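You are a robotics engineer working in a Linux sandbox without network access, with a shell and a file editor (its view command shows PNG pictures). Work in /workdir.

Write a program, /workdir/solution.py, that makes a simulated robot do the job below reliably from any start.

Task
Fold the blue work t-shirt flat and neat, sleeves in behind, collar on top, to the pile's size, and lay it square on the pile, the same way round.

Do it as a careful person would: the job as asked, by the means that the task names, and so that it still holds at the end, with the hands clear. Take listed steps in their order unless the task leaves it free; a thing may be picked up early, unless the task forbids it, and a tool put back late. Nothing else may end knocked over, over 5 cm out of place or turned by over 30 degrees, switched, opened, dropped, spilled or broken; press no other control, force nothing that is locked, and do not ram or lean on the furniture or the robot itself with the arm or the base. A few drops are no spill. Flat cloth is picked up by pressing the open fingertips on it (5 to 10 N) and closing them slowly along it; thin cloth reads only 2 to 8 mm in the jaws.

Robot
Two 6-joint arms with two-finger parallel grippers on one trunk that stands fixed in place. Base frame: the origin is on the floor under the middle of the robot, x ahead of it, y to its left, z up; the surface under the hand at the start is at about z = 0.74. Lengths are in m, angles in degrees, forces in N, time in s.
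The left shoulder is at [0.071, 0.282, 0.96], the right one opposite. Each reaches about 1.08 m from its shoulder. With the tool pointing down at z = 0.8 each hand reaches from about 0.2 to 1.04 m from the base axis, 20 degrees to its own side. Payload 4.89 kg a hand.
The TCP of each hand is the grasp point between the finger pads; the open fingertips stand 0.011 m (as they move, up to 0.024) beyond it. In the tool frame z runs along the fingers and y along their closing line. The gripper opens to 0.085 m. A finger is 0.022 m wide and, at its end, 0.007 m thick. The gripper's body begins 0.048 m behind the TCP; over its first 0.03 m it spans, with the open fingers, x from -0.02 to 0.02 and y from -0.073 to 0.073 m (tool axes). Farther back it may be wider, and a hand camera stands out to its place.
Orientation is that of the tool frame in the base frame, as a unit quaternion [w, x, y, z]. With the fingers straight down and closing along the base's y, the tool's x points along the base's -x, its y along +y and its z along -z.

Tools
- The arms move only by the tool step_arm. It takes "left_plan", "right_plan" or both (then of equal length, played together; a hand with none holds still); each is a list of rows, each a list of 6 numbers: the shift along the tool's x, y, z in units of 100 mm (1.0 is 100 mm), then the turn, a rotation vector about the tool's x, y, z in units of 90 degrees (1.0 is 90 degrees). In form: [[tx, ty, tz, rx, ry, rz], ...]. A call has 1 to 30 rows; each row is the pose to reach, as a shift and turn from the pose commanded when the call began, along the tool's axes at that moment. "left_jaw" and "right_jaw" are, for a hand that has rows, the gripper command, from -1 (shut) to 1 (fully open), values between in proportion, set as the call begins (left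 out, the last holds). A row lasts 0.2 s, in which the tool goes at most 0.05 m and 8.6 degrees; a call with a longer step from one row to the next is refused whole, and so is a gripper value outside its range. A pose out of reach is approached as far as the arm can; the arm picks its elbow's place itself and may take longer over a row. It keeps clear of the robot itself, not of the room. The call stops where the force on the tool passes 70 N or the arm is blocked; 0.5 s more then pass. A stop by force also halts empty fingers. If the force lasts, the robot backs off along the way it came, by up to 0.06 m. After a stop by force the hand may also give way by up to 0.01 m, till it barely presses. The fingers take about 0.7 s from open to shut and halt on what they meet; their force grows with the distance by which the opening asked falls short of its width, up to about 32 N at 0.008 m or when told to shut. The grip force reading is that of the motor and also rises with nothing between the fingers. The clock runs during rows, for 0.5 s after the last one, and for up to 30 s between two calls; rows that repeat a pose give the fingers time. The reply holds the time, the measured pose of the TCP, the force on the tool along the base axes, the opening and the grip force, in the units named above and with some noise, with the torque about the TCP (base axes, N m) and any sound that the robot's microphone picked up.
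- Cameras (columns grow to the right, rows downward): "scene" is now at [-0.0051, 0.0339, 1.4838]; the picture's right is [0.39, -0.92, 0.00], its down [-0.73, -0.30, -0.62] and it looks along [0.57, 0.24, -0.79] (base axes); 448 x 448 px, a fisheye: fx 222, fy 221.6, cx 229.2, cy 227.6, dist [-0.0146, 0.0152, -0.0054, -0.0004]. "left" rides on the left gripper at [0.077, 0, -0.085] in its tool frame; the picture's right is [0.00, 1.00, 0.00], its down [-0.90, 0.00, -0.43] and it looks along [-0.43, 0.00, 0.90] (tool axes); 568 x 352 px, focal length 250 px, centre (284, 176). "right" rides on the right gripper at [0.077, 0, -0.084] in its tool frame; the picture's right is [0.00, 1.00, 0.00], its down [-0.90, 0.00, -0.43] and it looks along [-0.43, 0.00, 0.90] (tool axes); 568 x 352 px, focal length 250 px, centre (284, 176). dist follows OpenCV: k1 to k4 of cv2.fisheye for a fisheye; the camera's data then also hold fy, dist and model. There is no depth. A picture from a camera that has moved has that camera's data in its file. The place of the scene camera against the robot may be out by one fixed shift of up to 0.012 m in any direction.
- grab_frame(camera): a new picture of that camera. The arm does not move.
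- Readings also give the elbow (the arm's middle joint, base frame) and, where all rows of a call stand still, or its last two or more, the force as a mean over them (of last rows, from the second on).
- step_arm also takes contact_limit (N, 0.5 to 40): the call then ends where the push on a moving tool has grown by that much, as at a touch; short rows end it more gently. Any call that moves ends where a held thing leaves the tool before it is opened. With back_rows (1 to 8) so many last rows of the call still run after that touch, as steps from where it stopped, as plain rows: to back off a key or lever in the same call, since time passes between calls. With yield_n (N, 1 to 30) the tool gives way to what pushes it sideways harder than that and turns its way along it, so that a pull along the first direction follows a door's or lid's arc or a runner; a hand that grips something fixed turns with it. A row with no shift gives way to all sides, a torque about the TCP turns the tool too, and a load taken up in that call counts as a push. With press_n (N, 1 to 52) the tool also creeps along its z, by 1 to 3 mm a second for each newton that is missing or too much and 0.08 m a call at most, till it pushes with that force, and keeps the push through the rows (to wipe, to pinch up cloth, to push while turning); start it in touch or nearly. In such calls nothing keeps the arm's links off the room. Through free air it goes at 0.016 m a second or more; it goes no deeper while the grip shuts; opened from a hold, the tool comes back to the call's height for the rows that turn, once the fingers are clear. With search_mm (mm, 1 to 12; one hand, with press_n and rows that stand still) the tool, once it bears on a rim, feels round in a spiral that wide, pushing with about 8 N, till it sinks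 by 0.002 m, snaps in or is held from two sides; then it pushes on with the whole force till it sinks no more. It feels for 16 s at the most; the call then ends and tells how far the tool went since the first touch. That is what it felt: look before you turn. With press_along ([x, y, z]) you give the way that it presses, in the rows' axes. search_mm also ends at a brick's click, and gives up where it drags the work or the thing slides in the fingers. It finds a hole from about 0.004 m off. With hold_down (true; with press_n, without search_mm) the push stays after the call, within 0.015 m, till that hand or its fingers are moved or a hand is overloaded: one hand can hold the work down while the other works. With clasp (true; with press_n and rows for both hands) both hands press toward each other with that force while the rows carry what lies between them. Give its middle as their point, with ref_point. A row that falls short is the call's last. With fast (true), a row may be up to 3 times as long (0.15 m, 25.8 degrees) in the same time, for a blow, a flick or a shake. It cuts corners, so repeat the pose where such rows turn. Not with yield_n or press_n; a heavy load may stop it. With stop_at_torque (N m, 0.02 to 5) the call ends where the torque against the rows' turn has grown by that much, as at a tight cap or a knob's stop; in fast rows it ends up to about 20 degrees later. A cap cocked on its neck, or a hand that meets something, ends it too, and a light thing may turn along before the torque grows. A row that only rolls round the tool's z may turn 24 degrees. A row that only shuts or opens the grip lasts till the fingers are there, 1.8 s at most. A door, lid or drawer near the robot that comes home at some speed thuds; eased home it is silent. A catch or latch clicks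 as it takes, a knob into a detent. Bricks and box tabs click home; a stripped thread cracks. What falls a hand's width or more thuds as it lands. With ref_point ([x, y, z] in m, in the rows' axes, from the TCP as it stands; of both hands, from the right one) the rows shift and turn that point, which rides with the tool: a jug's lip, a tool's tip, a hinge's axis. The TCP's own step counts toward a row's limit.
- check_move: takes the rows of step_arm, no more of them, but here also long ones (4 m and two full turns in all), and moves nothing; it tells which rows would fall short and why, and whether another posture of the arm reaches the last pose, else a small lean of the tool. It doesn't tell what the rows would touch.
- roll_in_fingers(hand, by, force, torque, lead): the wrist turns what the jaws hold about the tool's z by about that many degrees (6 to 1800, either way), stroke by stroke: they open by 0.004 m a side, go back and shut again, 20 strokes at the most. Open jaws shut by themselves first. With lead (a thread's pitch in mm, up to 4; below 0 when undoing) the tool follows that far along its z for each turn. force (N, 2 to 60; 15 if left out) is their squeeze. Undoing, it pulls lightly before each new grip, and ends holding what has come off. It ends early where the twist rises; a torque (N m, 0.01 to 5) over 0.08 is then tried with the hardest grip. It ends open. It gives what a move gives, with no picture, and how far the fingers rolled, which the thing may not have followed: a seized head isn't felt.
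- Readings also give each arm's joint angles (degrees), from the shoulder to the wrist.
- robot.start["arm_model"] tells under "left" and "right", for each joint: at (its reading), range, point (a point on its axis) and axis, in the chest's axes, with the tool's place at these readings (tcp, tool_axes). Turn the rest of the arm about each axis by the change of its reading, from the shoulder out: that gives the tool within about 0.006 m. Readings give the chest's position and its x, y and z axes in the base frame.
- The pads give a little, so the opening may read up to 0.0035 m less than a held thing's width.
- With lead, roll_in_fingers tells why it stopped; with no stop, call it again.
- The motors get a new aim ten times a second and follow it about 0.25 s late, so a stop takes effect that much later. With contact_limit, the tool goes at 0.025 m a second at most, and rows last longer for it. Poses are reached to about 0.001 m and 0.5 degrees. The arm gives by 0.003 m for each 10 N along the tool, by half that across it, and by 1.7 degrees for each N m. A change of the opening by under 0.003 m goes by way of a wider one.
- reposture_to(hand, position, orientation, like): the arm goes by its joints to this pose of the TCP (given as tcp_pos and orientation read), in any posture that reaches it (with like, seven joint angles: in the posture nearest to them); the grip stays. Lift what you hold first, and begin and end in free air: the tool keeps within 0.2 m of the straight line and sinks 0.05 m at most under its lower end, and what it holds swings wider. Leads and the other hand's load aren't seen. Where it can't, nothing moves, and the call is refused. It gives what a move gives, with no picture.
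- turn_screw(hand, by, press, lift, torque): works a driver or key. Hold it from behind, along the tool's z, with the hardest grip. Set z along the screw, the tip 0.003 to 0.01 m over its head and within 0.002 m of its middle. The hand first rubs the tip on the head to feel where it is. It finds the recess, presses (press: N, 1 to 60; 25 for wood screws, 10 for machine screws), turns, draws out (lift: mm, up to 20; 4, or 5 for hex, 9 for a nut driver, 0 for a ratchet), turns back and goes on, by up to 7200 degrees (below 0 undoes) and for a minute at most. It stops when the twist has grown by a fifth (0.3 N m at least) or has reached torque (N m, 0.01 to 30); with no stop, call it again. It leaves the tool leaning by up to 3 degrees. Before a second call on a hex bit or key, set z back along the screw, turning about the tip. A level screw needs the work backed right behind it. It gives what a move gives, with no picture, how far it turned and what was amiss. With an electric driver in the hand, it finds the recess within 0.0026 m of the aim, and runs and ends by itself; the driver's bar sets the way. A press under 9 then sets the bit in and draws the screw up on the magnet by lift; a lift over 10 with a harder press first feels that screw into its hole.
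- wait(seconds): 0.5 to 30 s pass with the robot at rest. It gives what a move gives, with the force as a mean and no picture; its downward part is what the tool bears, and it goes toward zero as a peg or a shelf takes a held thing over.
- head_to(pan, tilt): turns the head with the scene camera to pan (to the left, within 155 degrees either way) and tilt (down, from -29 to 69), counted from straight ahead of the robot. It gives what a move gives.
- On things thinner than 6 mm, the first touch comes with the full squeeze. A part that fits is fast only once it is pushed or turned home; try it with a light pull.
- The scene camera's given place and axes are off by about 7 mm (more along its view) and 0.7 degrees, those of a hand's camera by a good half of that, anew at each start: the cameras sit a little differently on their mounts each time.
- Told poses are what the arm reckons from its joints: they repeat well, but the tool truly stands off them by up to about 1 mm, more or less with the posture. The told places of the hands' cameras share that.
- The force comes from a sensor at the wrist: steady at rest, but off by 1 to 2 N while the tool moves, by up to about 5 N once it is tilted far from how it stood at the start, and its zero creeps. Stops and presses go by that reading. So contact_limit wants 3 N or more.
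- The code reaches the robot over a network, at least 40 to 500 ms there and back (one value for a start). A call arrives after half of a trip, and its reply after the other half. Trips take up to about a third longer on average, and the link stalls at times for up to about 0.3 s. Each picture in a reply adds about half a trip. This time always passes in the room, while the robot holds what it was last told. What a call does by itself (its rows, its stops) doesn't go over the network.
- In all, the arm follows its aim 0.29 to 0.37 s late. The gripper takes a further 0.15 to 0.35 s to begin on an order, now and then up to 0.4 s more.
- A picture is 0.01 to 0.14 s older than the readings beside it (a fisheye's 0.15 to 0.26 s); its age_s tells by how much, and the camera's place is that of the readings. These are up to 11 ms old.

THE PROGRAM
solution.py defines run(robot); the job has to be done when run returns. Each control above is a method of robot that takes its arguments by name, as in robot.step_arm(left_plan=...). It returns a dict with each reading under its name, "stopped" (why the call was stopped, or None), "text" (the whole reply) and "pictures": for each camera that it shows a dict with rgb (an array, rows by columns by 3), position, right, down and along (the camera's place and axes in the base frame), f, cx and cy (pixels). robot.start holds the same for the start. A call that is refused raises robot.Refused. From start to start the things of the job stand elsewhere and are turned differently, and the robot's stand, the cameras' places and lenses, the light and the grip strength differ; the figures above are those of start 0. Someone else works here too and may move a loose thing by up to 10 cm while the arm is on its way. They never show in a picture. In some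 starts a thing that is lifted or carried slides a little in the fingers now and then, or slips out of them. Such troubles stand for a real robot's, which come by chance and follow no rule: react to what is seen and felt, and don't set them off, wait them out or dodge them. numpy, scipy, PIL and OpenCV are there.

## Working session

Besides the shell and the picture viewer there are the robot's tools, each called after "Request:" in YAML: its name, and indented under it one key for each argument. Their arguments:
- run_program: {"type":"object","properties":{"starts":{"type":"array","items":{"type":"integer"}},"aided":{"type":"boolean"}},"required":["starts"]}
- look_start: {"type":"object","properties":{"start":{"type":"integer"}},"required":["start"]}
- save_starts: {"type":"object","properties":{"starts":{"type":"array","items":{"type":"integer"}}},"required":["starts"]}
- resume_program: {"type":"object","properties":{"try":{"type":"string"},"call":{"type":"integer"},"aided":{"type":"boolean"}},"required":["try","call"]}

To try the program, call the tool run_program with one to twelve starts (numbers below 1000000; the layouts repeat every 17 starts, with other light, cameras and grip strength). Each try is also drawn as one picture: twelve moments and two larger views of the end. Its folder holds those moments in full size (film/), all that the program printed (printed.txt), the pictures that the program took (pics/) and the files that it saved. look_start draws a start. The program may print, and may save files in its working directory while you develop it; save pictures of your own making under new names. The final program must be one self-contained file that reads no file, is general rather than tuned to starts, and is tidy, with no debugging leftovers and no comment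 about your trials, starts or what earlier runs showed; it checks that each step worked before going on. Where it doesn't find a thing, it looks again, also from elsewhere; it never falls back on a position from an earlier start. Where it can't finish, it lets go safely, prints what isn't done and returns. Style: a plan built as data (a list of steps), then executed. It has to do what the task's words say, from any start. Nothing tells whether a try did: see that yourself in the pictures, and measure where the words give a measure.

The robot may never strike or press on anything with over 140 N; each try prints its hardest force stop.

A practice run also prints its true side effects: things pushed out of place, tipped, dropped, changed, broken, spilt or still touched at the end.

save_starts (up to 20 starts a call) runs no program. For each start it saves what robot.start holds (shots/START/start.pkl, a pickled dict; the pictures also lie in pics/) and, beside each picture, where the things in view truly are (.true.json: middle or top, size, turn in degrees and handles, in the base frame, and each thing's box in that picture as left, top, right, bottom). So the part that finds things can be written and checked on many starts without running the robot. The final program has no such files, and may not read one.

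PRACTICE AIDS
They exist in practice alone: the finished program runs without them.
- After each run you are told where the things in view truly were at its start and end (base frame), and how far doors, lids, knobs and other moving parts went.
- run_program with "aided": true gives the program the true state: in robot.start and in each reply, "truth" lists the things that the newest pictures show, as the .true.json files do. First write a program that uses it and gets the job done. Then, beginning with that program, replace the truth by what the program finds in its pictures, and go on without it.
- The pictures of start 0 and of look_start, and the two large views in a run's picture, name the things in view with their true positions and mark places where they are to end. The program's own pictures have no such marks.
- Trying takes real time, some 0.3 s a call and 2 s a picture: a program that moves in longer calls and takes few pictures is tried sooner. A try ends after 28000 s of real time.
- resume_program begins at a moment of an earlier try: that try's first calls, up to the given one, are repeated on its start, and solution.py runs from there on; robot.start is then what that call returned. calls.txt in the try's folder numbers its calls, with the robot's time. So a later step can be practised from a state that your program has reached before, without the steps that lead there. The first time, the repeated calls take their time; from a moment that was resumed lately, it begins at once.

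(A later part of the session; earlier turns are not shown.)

View /tmp/a.png

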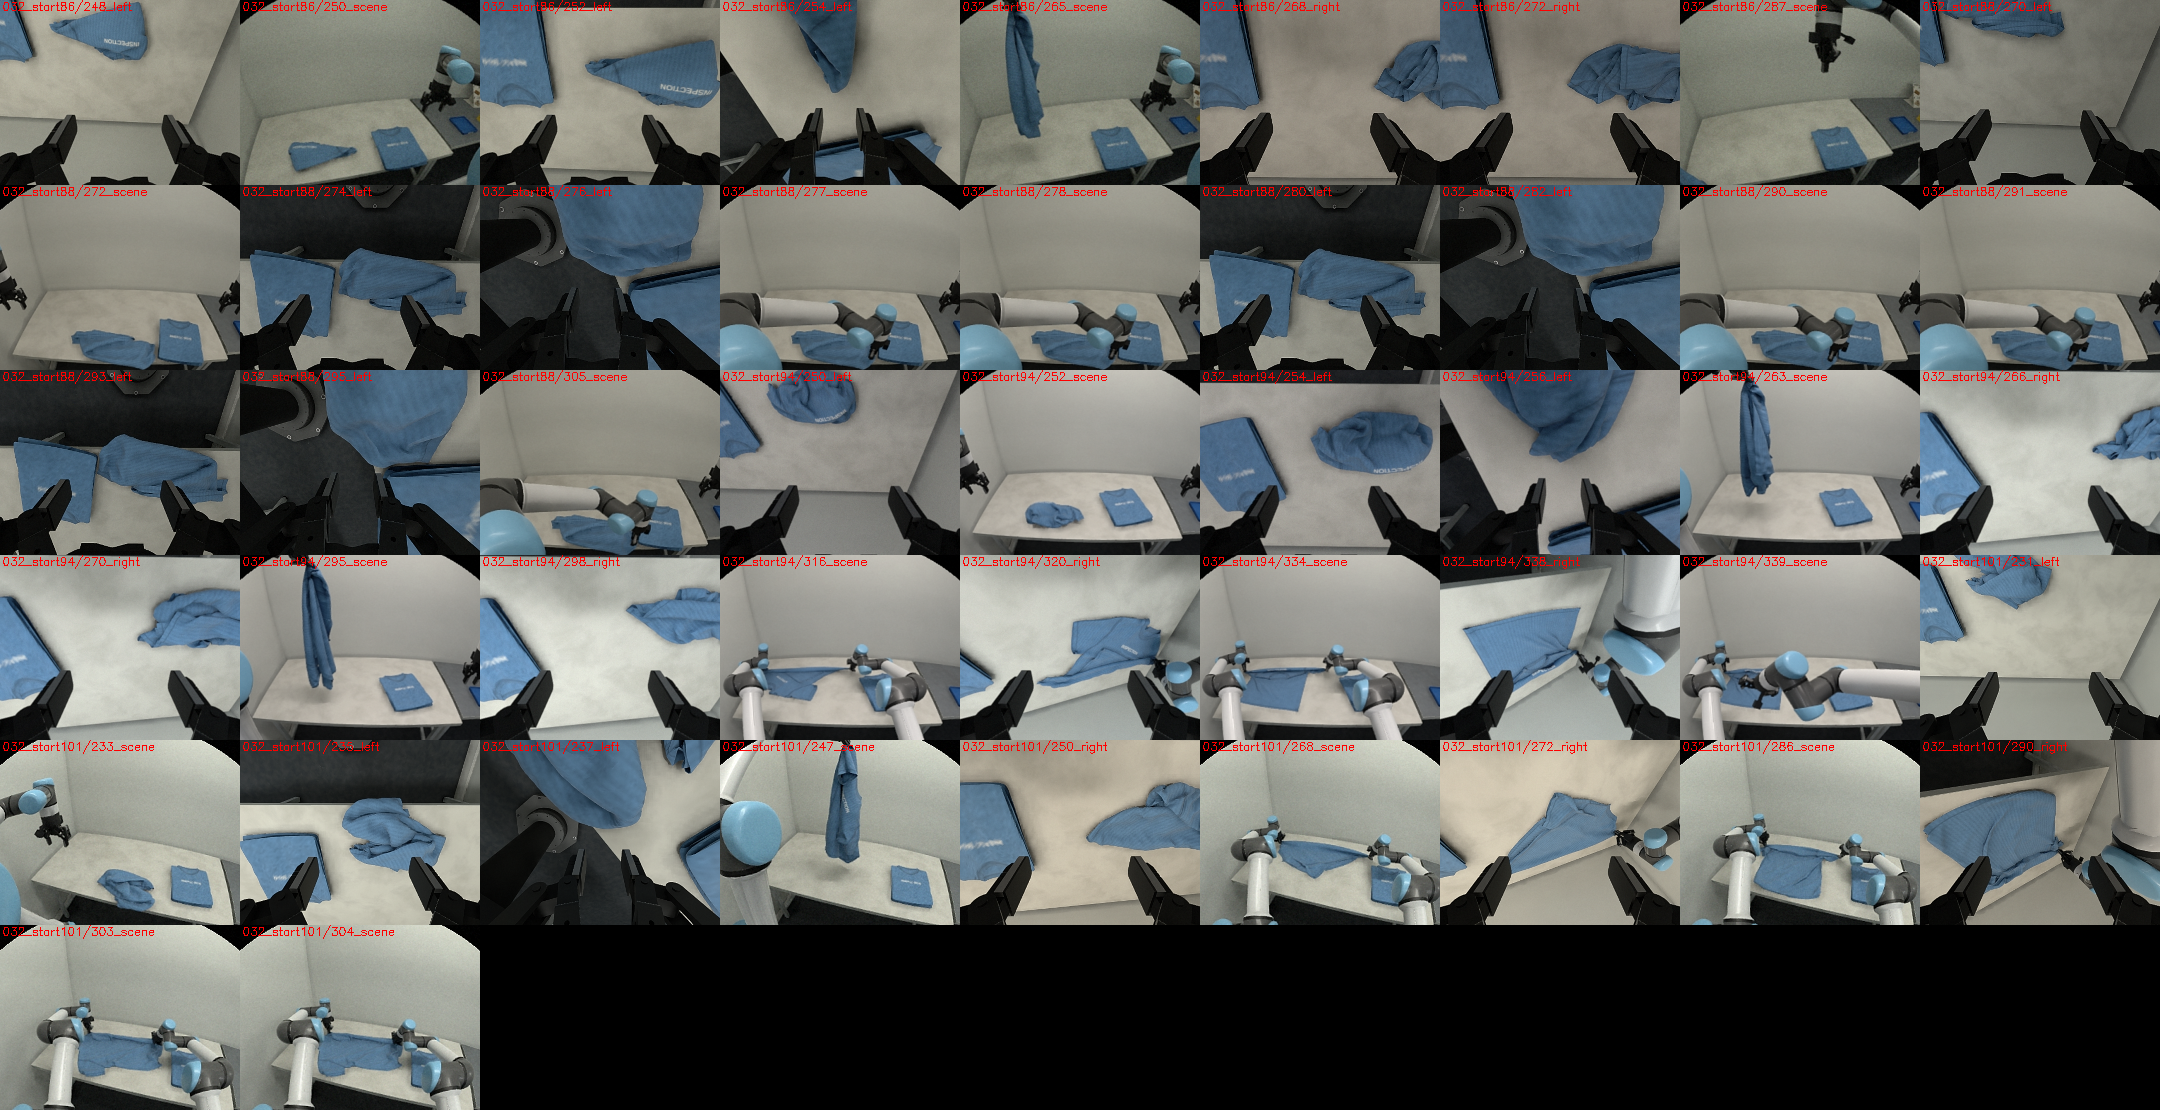

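```bash
cd /workdir; wc -l dev/*.py | tail -40; cat dev/var.py; cat dev/mk.sh
```

```text
    30 dev/e4.py
    41 dev/e5.py
    33 dev/e6.py
    19 dev/e7.py
    19 dev/e8.py
    13 dev/e9.py
    12 dev/ed.py
    17 dev/fin.py
   171 dev/find.py
   143 dev/find_029.py
   162 dev/find_031.py
    20 dev/hangv.py
     9 dev/hangz.py
    18 dev/insp.py
   696 dev/job.py
   470 dev/job_023.py
   589 dev/job_026.py
   592 dev/job_029.py
   614 dev/job_030.py
   639 dev/job_031.py
   696 dev/job_032.py
   413 dev/job_old.py
     3 dev/lay.py
    25 dev/m10.py
    81 dev/m11.py
    28 dev/mock.py
    15 dev/mont.py
    33 dev/off.py
    18 dev/pk.py
    28 dev/pre.py
    14 dev/strip.py
    11 dev/ten.py
    18 dev/top.py
    11 dev/tru.py
    21 dev/util.py
     4 dev/var.py
    18 dev/var_old.py
   108 dev/vis.py
   114 dev/xp.py
  7473 total
V=dict(pull=1.5,il=0.063,ir=0.07,add=0.005,end=0.038,taper=[.005,-.011],lean1=30,off=.5,far=.04,over=.225,mid=(.17,.12),roll=(-11,-7))
VARS={k:dict(force=('check the folded','tol')) for k in (14,1,3,7,9,10)}
VARS.update({5:dict(force=('pinch the cross','raise')),16:dict(force=('pinch the cross','raise')),13:dict(force=('fold the first side','left')),15:dict(force=('onto the pile','right'))})
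ROUNDS=3
cd /workdir; (cat dev/core.py dev/vis.py dev/find.py dev/job.py dev/dbg.py dev/e11.py; [ -f dev/var.py ] && cat dev/var.py; if [ -n "$1" ]; then L=$(grep "^@ .*$2" runs/$1/log.txt | head -1); echo "$L" >&2; echo "RESUME=$(echo "$L" | cut -d" " -f3-)"; else echo RESUME=None; fi) > solution.py; python3 -c "import solution"; date
```

```bash
cd /workdir; sed -n 1,520p dev/job.py
```

```text
# ---------------------------------------------------------------- skills
SHIRT_LENGTH = 0.66
SHIRT_WIDTH = 0.47
SLEEVE_SPAN = 0.67
LOW = 0.038
PRESS = 5.5
EMPTY = 0.0005
PRINT_DEPTH = 0.184
LANDING_WRIST = (0.0, 0.212)
Spot = namedtuple("Spot", "xy closing opening least tilt", defaults=(0.04, 0.001, 0))
BOTH_LAYERS = {"opening": 0.055, "least": 0.003}


class Job:
    """What is known about the work, and the skills that the steps share."""

    def __init__(self, robot):
        self.robot, self.arms = robot, Arms(robot)
        self.table = self.pile = self.rim = self.view = self.collar = None
        self.mount_errors = {"scene": [], "left": [], "right": []}
        for name, camera in robot.start["pictures"].items():
            self.corrected(name, camera)
        self.free_end = (-1, -0.2)
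        self.pile_top = TABLE_Z + 0.04
        self.pile_shift, self.pile_turn = np.zeros(2), 0.0
        self.holding = set()
        self.doubted = np.zeros(2)
        self.tolerance = 1.0

    def corrected(self, name, camera):
        """The camera's data, with its place set right by all that the fingertips have told of it so far."""
        errors = self.mount_errors[name]
        error = mount_error(camera) if name in HANDS and self.arms.width(name) > FULL_OPEN - 0.001 else None
        if error is not None:
            errors.append(error)
        axes = np.array([camera["right"], camera["down"], camera["along"]])
        return {**camera, "position": camera["position"] + np.median(errors or [np.zeros(3)], axis=0) @ axes}

    def picture(self, camera, z=TABLE_Z + 0.005):
        table = self.table
        balls = [ball for hand in HANDS if hand != camera for ball in zip(*arm_shape(hand, self.arms.aim[hand])[:2])]
        self.view = View([self.corrected(camera, self.robot.grab_frame(camera=camera)["pictures"][camera])],
                         (table.near - 0.1, table.right - 0.1), (table.far + 0.06, table.left + 0.06), z, balls)
        return self.view

    def look(self, hand, xy, height=0.5, z=TABLE_Z + 0.005):
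        """A view round xy from this hand's camera; the other hand steps aside if it is free."""
        place = np.asarray(xy) - [0.16 * height, 0]
        excess = max(np.linalg.norm(place - arm_base(hand)[:2]) - (0.9 - 0.55 * height), 0)
        out = outward(hand, place)
        ways = {hand: pose(place - excess * out, TABLE_Z + height, 0, np.degrees(np.arctan2(excess, height)) * out)}
        if OTHER[hand] not in self.holding:
            ways[OTHER[hand]] = rest_pose(OTHER[hand])
        self.arms.go({h: [p] for h, p in ways.items()}, 0.6, {hand: FULL_OPEN}, rest=1, fast=True)
        return self.picture(hand, z)

    def loose_cloth(self):
        return self.view.blobs(self.view.cloth & ~self.view.area(self.pile.corners(0.03)), 0.012)

    def shirt(self):
        """The shirt's outline in the newest view or, where that does not show it, in a view from high above."""
        if not self.loose_cloth():
            for hand in sorted(set(HANDS) - self.holding)[:1]:
                self.look(hand, (self.table.near + 0.35, self.lane() - 0.1), 0.55)
        if not self.loose_cloth():
            raise Missed("the shirt is not in view")
        return self.view.outline(self.loose_cloth()[0])

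    def look_at_pile(self):
        return self.look("right", self.pile.origin, 0.5, self.pile_top - 0.016)

    def track_pile(self):
        """Finds the pile again near the place where it is expected."""
        self.pile, misfit = find_again(self.look_at_pile(), self.pile, self.rim)
        self.robot.note("PILE", self.pile.origin, self.pile.angle, misfit)  #DEV
        if misfit > 0.011:
            raise Missed("the pile is not where it was")

    def pile_edge(self):
        return self.pile.corners()[:, 1].max()

    def lane(self):
        """The y of the free stretch of table where the shirt is spread."""
        return min((self.pile_edge() + self.table.left) / 2, self.pile_edge() + 0.4)

    def check_unmoved(self, hand, spot):
        """Looks from close by whether the loose shirt still lies at the spot as it was seen."""
        seen, now = self.view, self.picture(hand, self.view.z)
        near = (np.linalg.norm(now.xy - spot, axis=-1) < 0.08) & (self.table.inside(now.xy) > 0.04)
        changed = ndimage.binary_erosion(near & now.seen & seen.seen & (now.cloth != seen.cloth), iterations=5).any()
        if changed and np.linalg.norm(spot - self.doubted) > 0.015:
            self.doubted = spot
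            raise Missed("the shirt has moved")

    def pinch(self, spots, strict=3.0, turn=0.0, surface=TABLE_Z, together=False):
        """Presses the open fingertips on the cloth at each hand's spot and shuts them."""
        arms, openings = self.arms, {hand: spot.opening for hand, spot in spots.items()}
        grasps = choose_grasps(self.table, spots, surface + 0.003, arms.aim, strict, turn)
        arms.go({hand: [backed(p, 0.1)] for hand, p in grasps.items()}, 0.55, openings, fast=True)
        if not self.holding:
            self.check_unmoved(min(spots), spots[min(spots)].xy)
        arms.go({hand: [moved(p, z=p[2] + 0.015)] for hand, p in grasps.items()}, rest=2)
        idle = {hand: arms.force(hand)[2] for hand in grasps}
        for _ in range(6):
            arms.go({hand: [p] for hand, p in grasps.items()}, 0.04)
            excess = {hand: arms.force(hand)[2] - idle[hand] - PRESS for hand in grasps}
            if all(-3 < value < 2 for value in excess.values()):
                break
            for hand, value in excess.items():
                grasps[hand][2] += min(GIVE * value, 0.006)
        for hands in [list(grasps)] if together else [[hand] for hand in grasps]:
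            arms.grip(hands, 0, press_n=float(max(PRESS + np.mean([idle[hand] for hand in hands]), 1)))
        self.holding |= set(grasps)
        shut = {hand: arms.aim[hand] for hand in grasps}
        arms.go({hand: [moved(p, z=p[2] + 0.025)] for hand, p in shut.items()})
        if any(arms.width(hand) < spot.least for hand, spot in spots.items()):
            arms.go({hand: [moved(p, z=p[2] + 0.008)] for hand, p in shut.items()})
            self.release(grasps)
            raise Missed("the fingers hold too little cloth")

    def release(self, hands, opening=0.04):
        self.arms.grip(hands, opening)
        self.holding = self.holding - set(hands)
        clear = {hand: backed(self.arms.aim[hand], 0.06) for hand in hands}
        self.arms.go({hand: [p, moved(p, z=p[2] + 0.03)] for hand, p in clear.items()}, 0.16)

    def held_line(self):
        """The middle between the hands, the heading square to their line, and their distance."""
        left, right = (self.arms.aim[hand][:2] for hand in HANDS)
        return (left + right) / 2, wrap(heading(left - right) - 90), np.linalg.norm(left - right)

    def holds(self, stop, lean):
        """The hands' poses at a stop of (middle, heading, distance, height)."""
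        middle, angle, width, height = stop
        return {hand: pose(Frame(middle, angle).at(0, SIDE[hand] * width / 2), TABLE_Z + height,
                           self.arms.aim[hand][3] + angle - self.held_line()[1], lean) for hand in HANDS}

    def rigid_holds(self, stop, pitch):
        """Poses at a stop that keep the pinched fold straight: the hands only pitch about it, as little as they can
        beyond the given angle."""
        forward, pitches, tries = direction(stop[1]), np.arange(-10, 101, 5), {}
        for hand, p in self.holds(stop, (0, 0)).items():
            held = moved(self.arms.aim[hand], p, p[2], p[3] - self.arms.aim[hand][3])
            tries[hand] = np.array([swung(held, angle * forward, V['roll'][hand=='right'] * (stop[3] > 0.2) * SIDE[hand] * direction(stop[1] + 90)) for angle in pitches])
        grid = {"left": tries["left"][:, None], "right": tries["right"][None]}
        costs = sum(self.table.strain(hand, grid[hand], grid[OTHER[hand]], 0.015) for hand in HANDS)
        costs = costs + 2e-6 * (np.abs(pitches - pitch) + np.abs(pitches - pitch)[:, None])
        return {hand: tries[hand][pick] for hand, pick in zip(HANDS, np.unravel_index(costs.argmin(), costs.shape))}

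    def convey(self, holds, **options):
        """Both hands take the cloth through these pairs of poses."""
        self.arms.go({hand: [pair[hand] for pair in holds] for hand in HANDS}, **options)
        if min(self.arms.width(hand) for hand in HANDS) < EMPTY:
            raise Trouble("the cloth slipped from the fingers")

    def carry(self, stops, lean=(0.0, 0.0), **options):
        """Takes the cloth through the stops, with as much of the lean as the arms have room for at the last one."""
        def strain(part):
            ends = self.holds(stops[-1], np.multiply(lean, part))
            return sum(self.table.strain(hand, ends[hand], ends[OTHER[hand]], 0.01) for hand in HANDS) - 0.01 * part

        lean = np.multiply(lean, min(np.linspace(0, 1, 5), key=strain))
        self.convey([self.holds(stop, lean) for stop in stops], **options)

    def shake(self):
        tops = {hand: self.arms.aim[hand] for hand in self.holding}
        if self.arms.play({hand: [moved(p, z=p[2] - 0.14), p] * 4 + [p] for hand, p in tops.items()}, fast=True):
            raise Trouble("the cloth slipped from the fingers")

    def tighten(self, pull, most):
        """Parts the hands till the cloth between them pulls so much harder, but by so far at most."""
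        arms = self.arms
        apart = np.r_[direction(self.held_line()[1] + 90), 0, 0, 0, 0]
        slack = None
        for _ in range(20):
            tension, width = (arms.force("right") - arms.force("left")) @ apart[:3] / 2, self.held_line()[2]
            slack = min(tension, 1.0) if slack is None else slack
            if tension - slack > pull or width > most - 0.004:
                break
            step = min(0.008 + 0.012 * (slack + pull - tension), 0.05, most - width)
            arms.go({hand: [arms.aim[hand] + SIDE[hand] * step / 2 * apart] for hand in HANDS})
        return self.held_line()[2]


def rest_pose(hand):
    return pose((0.45, 0.45 * SIDE[hand]), TABLE_Z + 0.4)


def farthest_x(y, width, reach):
    """How far ahead both hands get when they stand so far apart round y."""
    return min(arm_base(hand)[0] + np.sqrt(reach ** 2 - (y + SIDE[hand] * width / 2 - arm_base(hand)[1]) ** 2)
               for hand in HANDS)


# ---------------------------------------------------------------- the pile
def survey(job):
    arms = job.arms
    over = job.held_line()[0]
    for pan in (0, -25, 25):
        job.robot.head_to(pan=pan + heading(over), tilt=48)
        job.table = arms.table = find_table(job.robot.grab_frame(camera="scene")["pictures"]["scene"], over)
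        job.pile = find_pile(job.picture("scene", job.pile_top)) or find_pile(job.picture("right", job.pile_top))
        for _ in range(3):
            if job.pile is not None:
                expected, job.pile = job.pile, find_pile(job.look_at_pile())
                if job.pile is not None and np.linalg.norm(job.pile.origin - expected.origin) < 0.06:
                    return
    raise Missed("the pile is not in view")


def touch_pile(job, height):
    """Lowers the open fingertips from this height onto the middle of the pile."""
    job.arms.go({"right": [pose(job.pile.origin, height)]}, 0.5, rest=2, fast=True)
    way_down = [pose(job.pile.origin, z) for z in np.arange(height, TABLE_Z + 0.02, -0.004)]
    if not job.arms.play({"right": way_down}, contact_limit=4):
        raise Missed("the pile is not under the hand")


def measure_pile(job):
    survey(job)
    touch_pile(job, TABLE_Z + 0.135)
    job.pile_top = job.arms.aim["right"][2] - tip_reach(FULL_OPEN) + 0.002
    job.robot.note("TOP", job.pile_top)  #DEV
    job.pile = find_pile(job.look_at_pile())
    if job.pile is None:
        raise Missed("the pile is not in view")
    job.rim = find_rim(job.view, job.pile)


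def check_edges(job):
    job.table = refine_table(job.picture("right", TABLE_Z), job.table)
    view = job.look("left", (max(job.table.near + 0.08, 0.45), job.table.left - 0.4), 0.45, TABLE_Z)
    job.table = job.arms.table = refine_table(view, job.table)


def first_fold_x(table):
    return max(table.near + 0.295, 0.77)


def handy_shift(table, pile):
    """The least shift and turn of the pile that bring it, and the work beside it, within reach of the two hands."""
    shifts = np.stack(np.meshgrid(*[np.arange(-0.32, 0.321, 0.01)] * 2), -1).reshape(-1, 2) @ pile.axes
    turns = np.array([0, 5, 10, 15, 20])
    turned = [Frame(pile.origin, pile.angle + turn, pile.size) for turn in turns]
    corners = np.array([frame.corners() + shifts[:, None] for frame in turned])
    wrist = np.array([frame.at(*LANDING_WRIST) + shifts for frame in turned])
    edge = corners[..., 1].max(-1)
    cross_fold = np.dstack([np.full(edge.shape, first_fold_x(table) - 0.07), edge + 0.345])
    bounds = Table(table.near - 0.06, table.far, table.right - 0.035, table.left)
    lacks = [np.linalg.norm(wrist - arm_base("left")[:2], axis=-1) - 0.8,
             np.linalg.norm(cross_fold - arm_base("right")[:2], axis=-1) - 0.93,
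             V['off'] - np.linalg.norm(corners.mean(2) - arm_base("right")[:2], axis=-1),
             0.8 - (table.left - edge), -2 * bounds.inside(corners).min(-1)]
    costs = 300 * np.sum(np.maximum(lacks, 0) ** 2, 0) + np.abs(shifts @ pile.axes.T).sum(1) + 0.015 * turns[:, None]
    turn, shift = np.unravel_index(costs.argmin(), costs.shape)
    return shifts[shift], turns[turn]


def note_pile_move(job, shift, way_off):
    """Takes the hand off the pile, which it was meant to shift by so much, and adds up how far that has gone."""
    before, job.pile = job.pile, Frame(job.pile.origin + shift, job.pile.angle, job.pile.size)
    try:
        for p in way_off:
            job.arms.go({"right": [p]})
        job.track_pile()
    finally:
        job.pile_shift += job.pile.origin - before.origin
        job.pile_turn += job.pile.angle - before.angle


def slide_pile(job, shift, turn):
    """Draws the pile along with the open fingertips pressed lightly on its top."""
    arms, middle = job.arms, job.pile.origin
    touch_pile(job, job.pile_top + 0.04)
    arms.play({"right": [moved(arms.aim["right"], middle + shift * part, turn=turn * part)
                         for part in np.linspace(-0.2, 1, 24).clip(0)]}, press_n=8.0)
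    note_pile_move(job, shift, [moved(arms.aim["right"], z=job.pile_top + 0.06)])


def make_room(job):
    if np.linalg.norm(handy_shift(job.table, job.pile)[0]) > 0.025:
        job.track_pile()
        slide_pile(job, *handy_shift(job.table, job.pile))


def push_pile(job, axis, shift, turn):
    """Pushes the pile along one of its axes with the open fingertips, just over the table, and steers it round."""
    def at_side(part, gap, height=0.016):
        way = np.sign(shift) * direction(pile.angle + 90 * axis + turn * part)
        place = pile.origin + shift * part * pile.axes[axis] - way * (pile.size[axis] / 2 + 0.013 + gap)
        return pose(place, TABLE_Z + height, wrap(pile.angle + 90 * axis, 180) + turn * part, 5 * way)

    pile, arms = job.pile, job.arms
    if job.table.ease("right", np.array([at_side(0, 0.04), at_side(1, 0)])).min() < 0:
        raise Trouble("the pile's side is out of reach")
    arms.go({"right": [at_side(0, 0.045, 0.15), at_side(0, 0.04, 0.03)]}, rest=2)
    way = [at_side(0, gap) for gap in (0.04, 0.02)] + [at_side(part, 0) for part in np.linspace(0, 1, 12)]
    arms.play({"right": way}, contact_limit=20)
    part = np.clip((arms.aim["right"] - at_side(0, 0))[:2] @ pile.axes[axis] / shift, 0, 1)
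    note_pile_move(job, part * shift * pile.axes[axis], [at_side(part, 0.04, 0.025), at_side(part, 0.04, 0.15)])


def restore_pile(job):
    for _ in range(8):
        way = -job.pile_shift @ job.pile.axes.T
        axis = np.abs(way).argmax()
        if abs(way[axis]) < 0.016:
            return
        job.rim = find_rim(job.look_at_pile(), job.pile)
        push_pile(job, axis, way[axis], np.clip(-job.pile_turn, *80 * abs(way[axis]) * np.array([-1, 1])))
    raise Trouble("the pile is not back in its place")


# ---------------------------------------------------------------- opening the shirt out
def take_corner(job):
    job.picture("scene")
    job.look("left", find_tip(job.shirt(), job.free_end).at(0.04), 0.35)
    tip = find_tip(job.shirt(), job.free_end, 1.0)
    job.pinch({"left": Spot(tip.at(0.010), tip.angle + 90, 0.035)}, 1.0)


def trail(job, holder):
    """Where the lowest tip of the shirt that hangs from this hand comes down; the hand moves on along the first axis."""
    y = job.lane() - 0.2 if holder == "left" else min(job.lane() - 0.1, 0.1)
    return Frame((np.clip(job.table.near + 0.2, 0.55, 0.7), y), 90 * SIDE[holder])


def hang(job, holder="left"):
    """Lifts the shirt by one hand and shakes it loose."""
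    held, over = job.arms.aim[holder], trail(job, holder).at(0.1)
    job.arms.go({holder: [pose(held, max(held[2], TABLE_Z + 0.3), held[3]), pose(over, TABLE_Z + 0.84, held[3])],
                 OTHER[holder]: [rest_pose(OTHER[holder])] * 2})
    job.shake()
    job.robot.grab_frame(camera="scene")  #DEV


def take_lowest(job, holder):
    """Trails the hanging shirt over the table; the other hand pinches the tip that hung lowest."""
    if job.arms.aim[holder][2] < TABLE_Z + 0.8:
        hang(job, holder)
    taker, spin, way = OTHER[holder], job.arms.aim[holder][3], trail(job, holder)
    for lower in (0, 0.15, 0.3):
        job.arms.go({holder: [pose(way.at(along), TABLE_Z + height, spin)
                              for along, height in ((0, 0.84), (0.1, 0.74 - lower), (0.45, 0.41 - lower))],
                     taker: [rest_pose(taker)] * 3})
        job.look(taker, way.at(-0.02), 0.33)
        if job.loose_cloth():
            tip = find_tip(job.shirt(), -way.axes[0])
            if way.local(tip.origin)[0] < 0.15:
                return job.pinch({taker: Spot(tip.at(0.016), tip.angle + 90)}, 0.3)
        job.arms.go({taker: [rest_pose(taker)]})
    raise Trouble("the shirt does not hang out")


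def spread(job, pull, most):
    """Pulls the cloth taut between the hands and draws it over the table, away from the robot."""
    y, width = job.lane(), np.clip(job.held_line()[2], 0.4, 0.6)
    first = max(job.table.near + 0.04, 0.38)
    job.carry([((first + 0.1, y), 0, width, 0.45), ((first, y), 0, width, 0.6)], rest=2)
    width = job.tighten(pull, most)
    last = min(first + 0.56, job.table.far - 0.11, farthest_x(y, width, 1.0))
    job.carry([((last, y), 0, width, max(0.6 - (last - first), 0.06)), ((last, y), 0, width, 0.05)])
    return width


def spread_diagonal(job):
    """A hem corner and the opposite sleeve are the points that can be drawn farthest apart."""
    for holder, enough in (("left", 0.735), ("left", 0.735), ("right", 0.735), ("left", 0.7)):
        if holder in job.holding:
            if OTHER[holder] in job.holding:
                job.release([OTHER[holder]], 0.05)
            take_lowest(job, holder)
            if spread(job, 5.0, 0.75) > enough:
                return
    raise Trouble("the hands do not hold a hem corner and the opposite sleeve")


def spread_by_sleeves(job):
    """The hand at the hem corner changes to the free sleeve, which trails on its side of the diagonal."""
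    job.picture("scene")
    hand = "left" if find_tip(job.shirt(), (-1, 0)).origin[1] > job.held_line()[0][1] else "right"
    for aside in (0.45, -0.6):
        toward = (-1, aside * SIDE[hand])
        job.release([hand], 0.05)
        job.look(hand, find_tip(job.shirt(), toward).at(0.04), 0.33)
        tip = find_tip(job.shirt(), toward)
        job.pinch({hand: Spot(tip.at(0.016), tip.angle + 90)}, 0.3)
        spread(job, 3.0, SLEEVE_SPAN + 0.02)
        job.picture("scene")
        if find_hem(job.shirt())[1] < 0.012:
            return job.release(HANDS)
    raise Trouble("the hem does not come to lie open")


def take_hem(job):
    job.look("left", (max(job.table.near + 0.18, 0.52), job.lane()), 0.45)
    hem, misfit, width = find_hem(job.shirt())
    if misfit > 0.012:
        raise Trouble("the hem does not lie open")
    job.pinch({hand: Spot(hem.at(hem.extent(job.shirt(), 0, across)[0] + 0.016, across), hem.angle + 90)
               for hand, across in (("left", width / 2 - 0.026), ("right", 0.026 - width / 2))}, together=True)
    middle, _, width = job.held_line()
    job.carry([(middle + [0.08, 0], 0, width + 0.025, 0.25)])


def lay_face_up(job):
    width = job.held_line()[2]
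    y = max(job.pile_edge() + 0.08, -0.1) + width / 2
    first = min(job.table.far - 0.14, farthest_x(y, width, 0.925))
    last = max(first - SHIRT_LENGTH, 0.32)
    top = SHIRT_LENGTH + 0.06
    job.carry([((first, y), 0, width, top)], rest=3)
    job.carry([((last, y), 0, width, top - (first - last) - 0.02)])
    job.release(["left"])
    job.arms.go({"right": [np.r_[job.arms.aim["right"][:4], 0, 35]]})


# ---------------------------------------------------------------- folding
def strip_widths(job):
    """How far apart the side folds are at the hem and at the shoulders, which widen a little on the way to the pile."""
    return job.pile.size[1] + np.array(V['taper'])


def take_shoulder(job):
    hem = job.arms.aim["right"]
    view = job.look("left", (hem[0] + 0.45, hem[1] + 0.15), 0.45)
    lettering = printed(view) & view.area(job.shirt())
    if lettering.sum() < 40:
        raise Trouble("the shirt does not lie face up")
    neck, misfit = match(job.shirt(), neck_pattern(0.18), 0, view.xy[lettering].mean(0) + [PRINT_DEPTH, 0])
    job.robot.note("NECK", neck.origin, neck.angle, misfit)  #DEV
    if misfit > 0.018:
        raise Trouble("the collar does not lie open")
    across = 0.014 - strip_widths(job)[1] / 2
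    spot = neck.at(neck.extent(job.shirt(), 0, across)[1] - 0.02, across)
    job.pinch({"left": Spot(spot, neck.angle + 90, 0.035)}, turn=90)


def lay_sideways(job, lean=0):
    """The hands hold one fold line; laid down sideways, the shirt comes to lie on that side's sleeve."""
    def stop(x, width, height):
        return (x, hem_y + width / 2), 0, width, height

    middle, angle, _ = job.held_line()
    loose, top = SHIRT_LENGTH - 0.065, (SLEEVE_SPAN + job.pile.size[1]) / 2 + 0.01
    end, hem_y = first_fold_x(job.table), max(job.pile_edge() + 0.036, -0.25)
    job.carry([((middle + stop(0.45, loose, 0)[0]) / 2, angle * 0.8, loose, 0.3), stop(0.42, loose, top)], rest=3)
    taut = job.tighten(V['pull'], SHIRT_LENGTH + 0.01)
    job.carry([stop(end - top - 0.005, taut, top)], rest=2)
    job.carry([stop(end - 0.07, taut, 0.055), stop(end, taut, LOW)], (-lean, 0))
    job.robot.grab_frame(camera="scene")  #DEV
    job.carry([stop(end, loose, LOW)], (-lean, 0))


def move_in_on_hem(job):
    if "right" in job.holding:
        job.release(["right"])
    corner = job.arms.aim["left"][:2] - [0, SHIRT_LENGTH - 0.065]
    job.look("right", corner - [0.06, -0.05], 0.25)
    across = (SHIRT_WIDTH - strip_widths(job)[0]) / 2 - 0.006
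    line = Frame(corner, heading((across, SHIRT_LENGTH)))
    hem = line.extent(job.shirt(), 0, across)[0] + 0.018
    job.pinch({"right": Spot(line.at(hem, across), line.angle + 90, **BOTH_LAYERS)})


def fold_first_side(job):
    lay_sideways(job, V['lean1'])
    job.release(HANDS, 0.025)


def strip_frame(job):
    """Looks at the shirt as it lies sideways. The frame runs along the folded far edge, from the collar's tips."""
    job.look("left", (first_fold_x(job.table) - 0.15, job.lane()), 0.52, TABLE_Z + 0.008)
    outline = job.shirt()
    frame = Frame(outline.mean(0), 90)
    ends = np.percentile(frame.local(outline)[:, 0], [0, 100]) + [0.08, -0.12]
    along = np.linspace(*ends, 20)
    slope, offset = np.polyfit(along, [frame.extent(outline, 1, at)[0] for at in along], 1)
    frame = Frame(frame.at(0, offset), 90 + np.degrees(np.arctan(slope)))
    return Frame(frame.at(frame.local(outline)[:, 0].max()), frame.angle), outline


def take_second_side(job):
    strip, outline = strip_frame(job)
    hem, shoulder = (strip.at(strip.extent(outline, 0, across)[end] + inward, across)
                     for end, inward, across in zip((0, 1), (0.018, -0.02), strip_widths(job) - 0.005))
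    job.pinch({"left": Spot(shoulder, strip.angle + 90), "right": Spot(hem, strip.angle + 90, **BOTH_LAYERS)})


def fold_second_side(job):
    """The fold line is lifted over the body till its sleeve hangs free, and laid back down on the sleeve."""
    middle, angle, span = job.held_line()
    line = Frame(middle, angle)
    lean, end = 35 * line.axes[0], -0.009
    job.carry([(line.at(0.025), angle, span, 0.075)], rest=2)
    width = job.tighten(V['pull'], SHIRT_LENGTH)
    job.carry([(line.at(0.095), angle, width, 0.19), (line.at(V['over']), angle, width, 0.23)], speed=0.2, rest=2)
    job.robot.grab_frame(camera="scene")  #DEV
    job.carry([(line.at(along), angle, width, height) for along, height in (V['mid'], (0.07, 0.056), (end, LOW))],
              lean, speed=0.2)
    job.robot.grab_frame(camera="scene")  #DEV
    job.carry([(line.at(end), angle, span + 0.01, LOW)], lean)
    job.release(HANDS, 0.025)


def take_cross_fold(job):
    """Pinches deep, through the body and the folded sides behind it, so that these stay in while the shirt hangs."""
    job.track_pile()
    strip, outline = strip_frame(job)
    widths = np.array([np.ptp(strip.extent(outline, 1, at)) for at in np.linspace(-0.6, -0.08, 27)])
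    job.robot.note("STRIP", widths.min(), widths.max())  #DEV
    if np.abs(widths - job.pile.size[1]).max() > 0.035:
        raise Trouble("the sides are not folded in evenly")
    along = -0.004 - job.pile.size[0]
    far, near = strip.extent(outline, 1, along) + [V['ir'], -V['il']]
    job.pinch({"left": Spot(strip.at(along, near), strip.angle, FULL_OPEN, tilt=35),
               "right": Spot(strip.at(along, far), strip.angle, FULL_OPEN)}, turn=-90, together=True)
```

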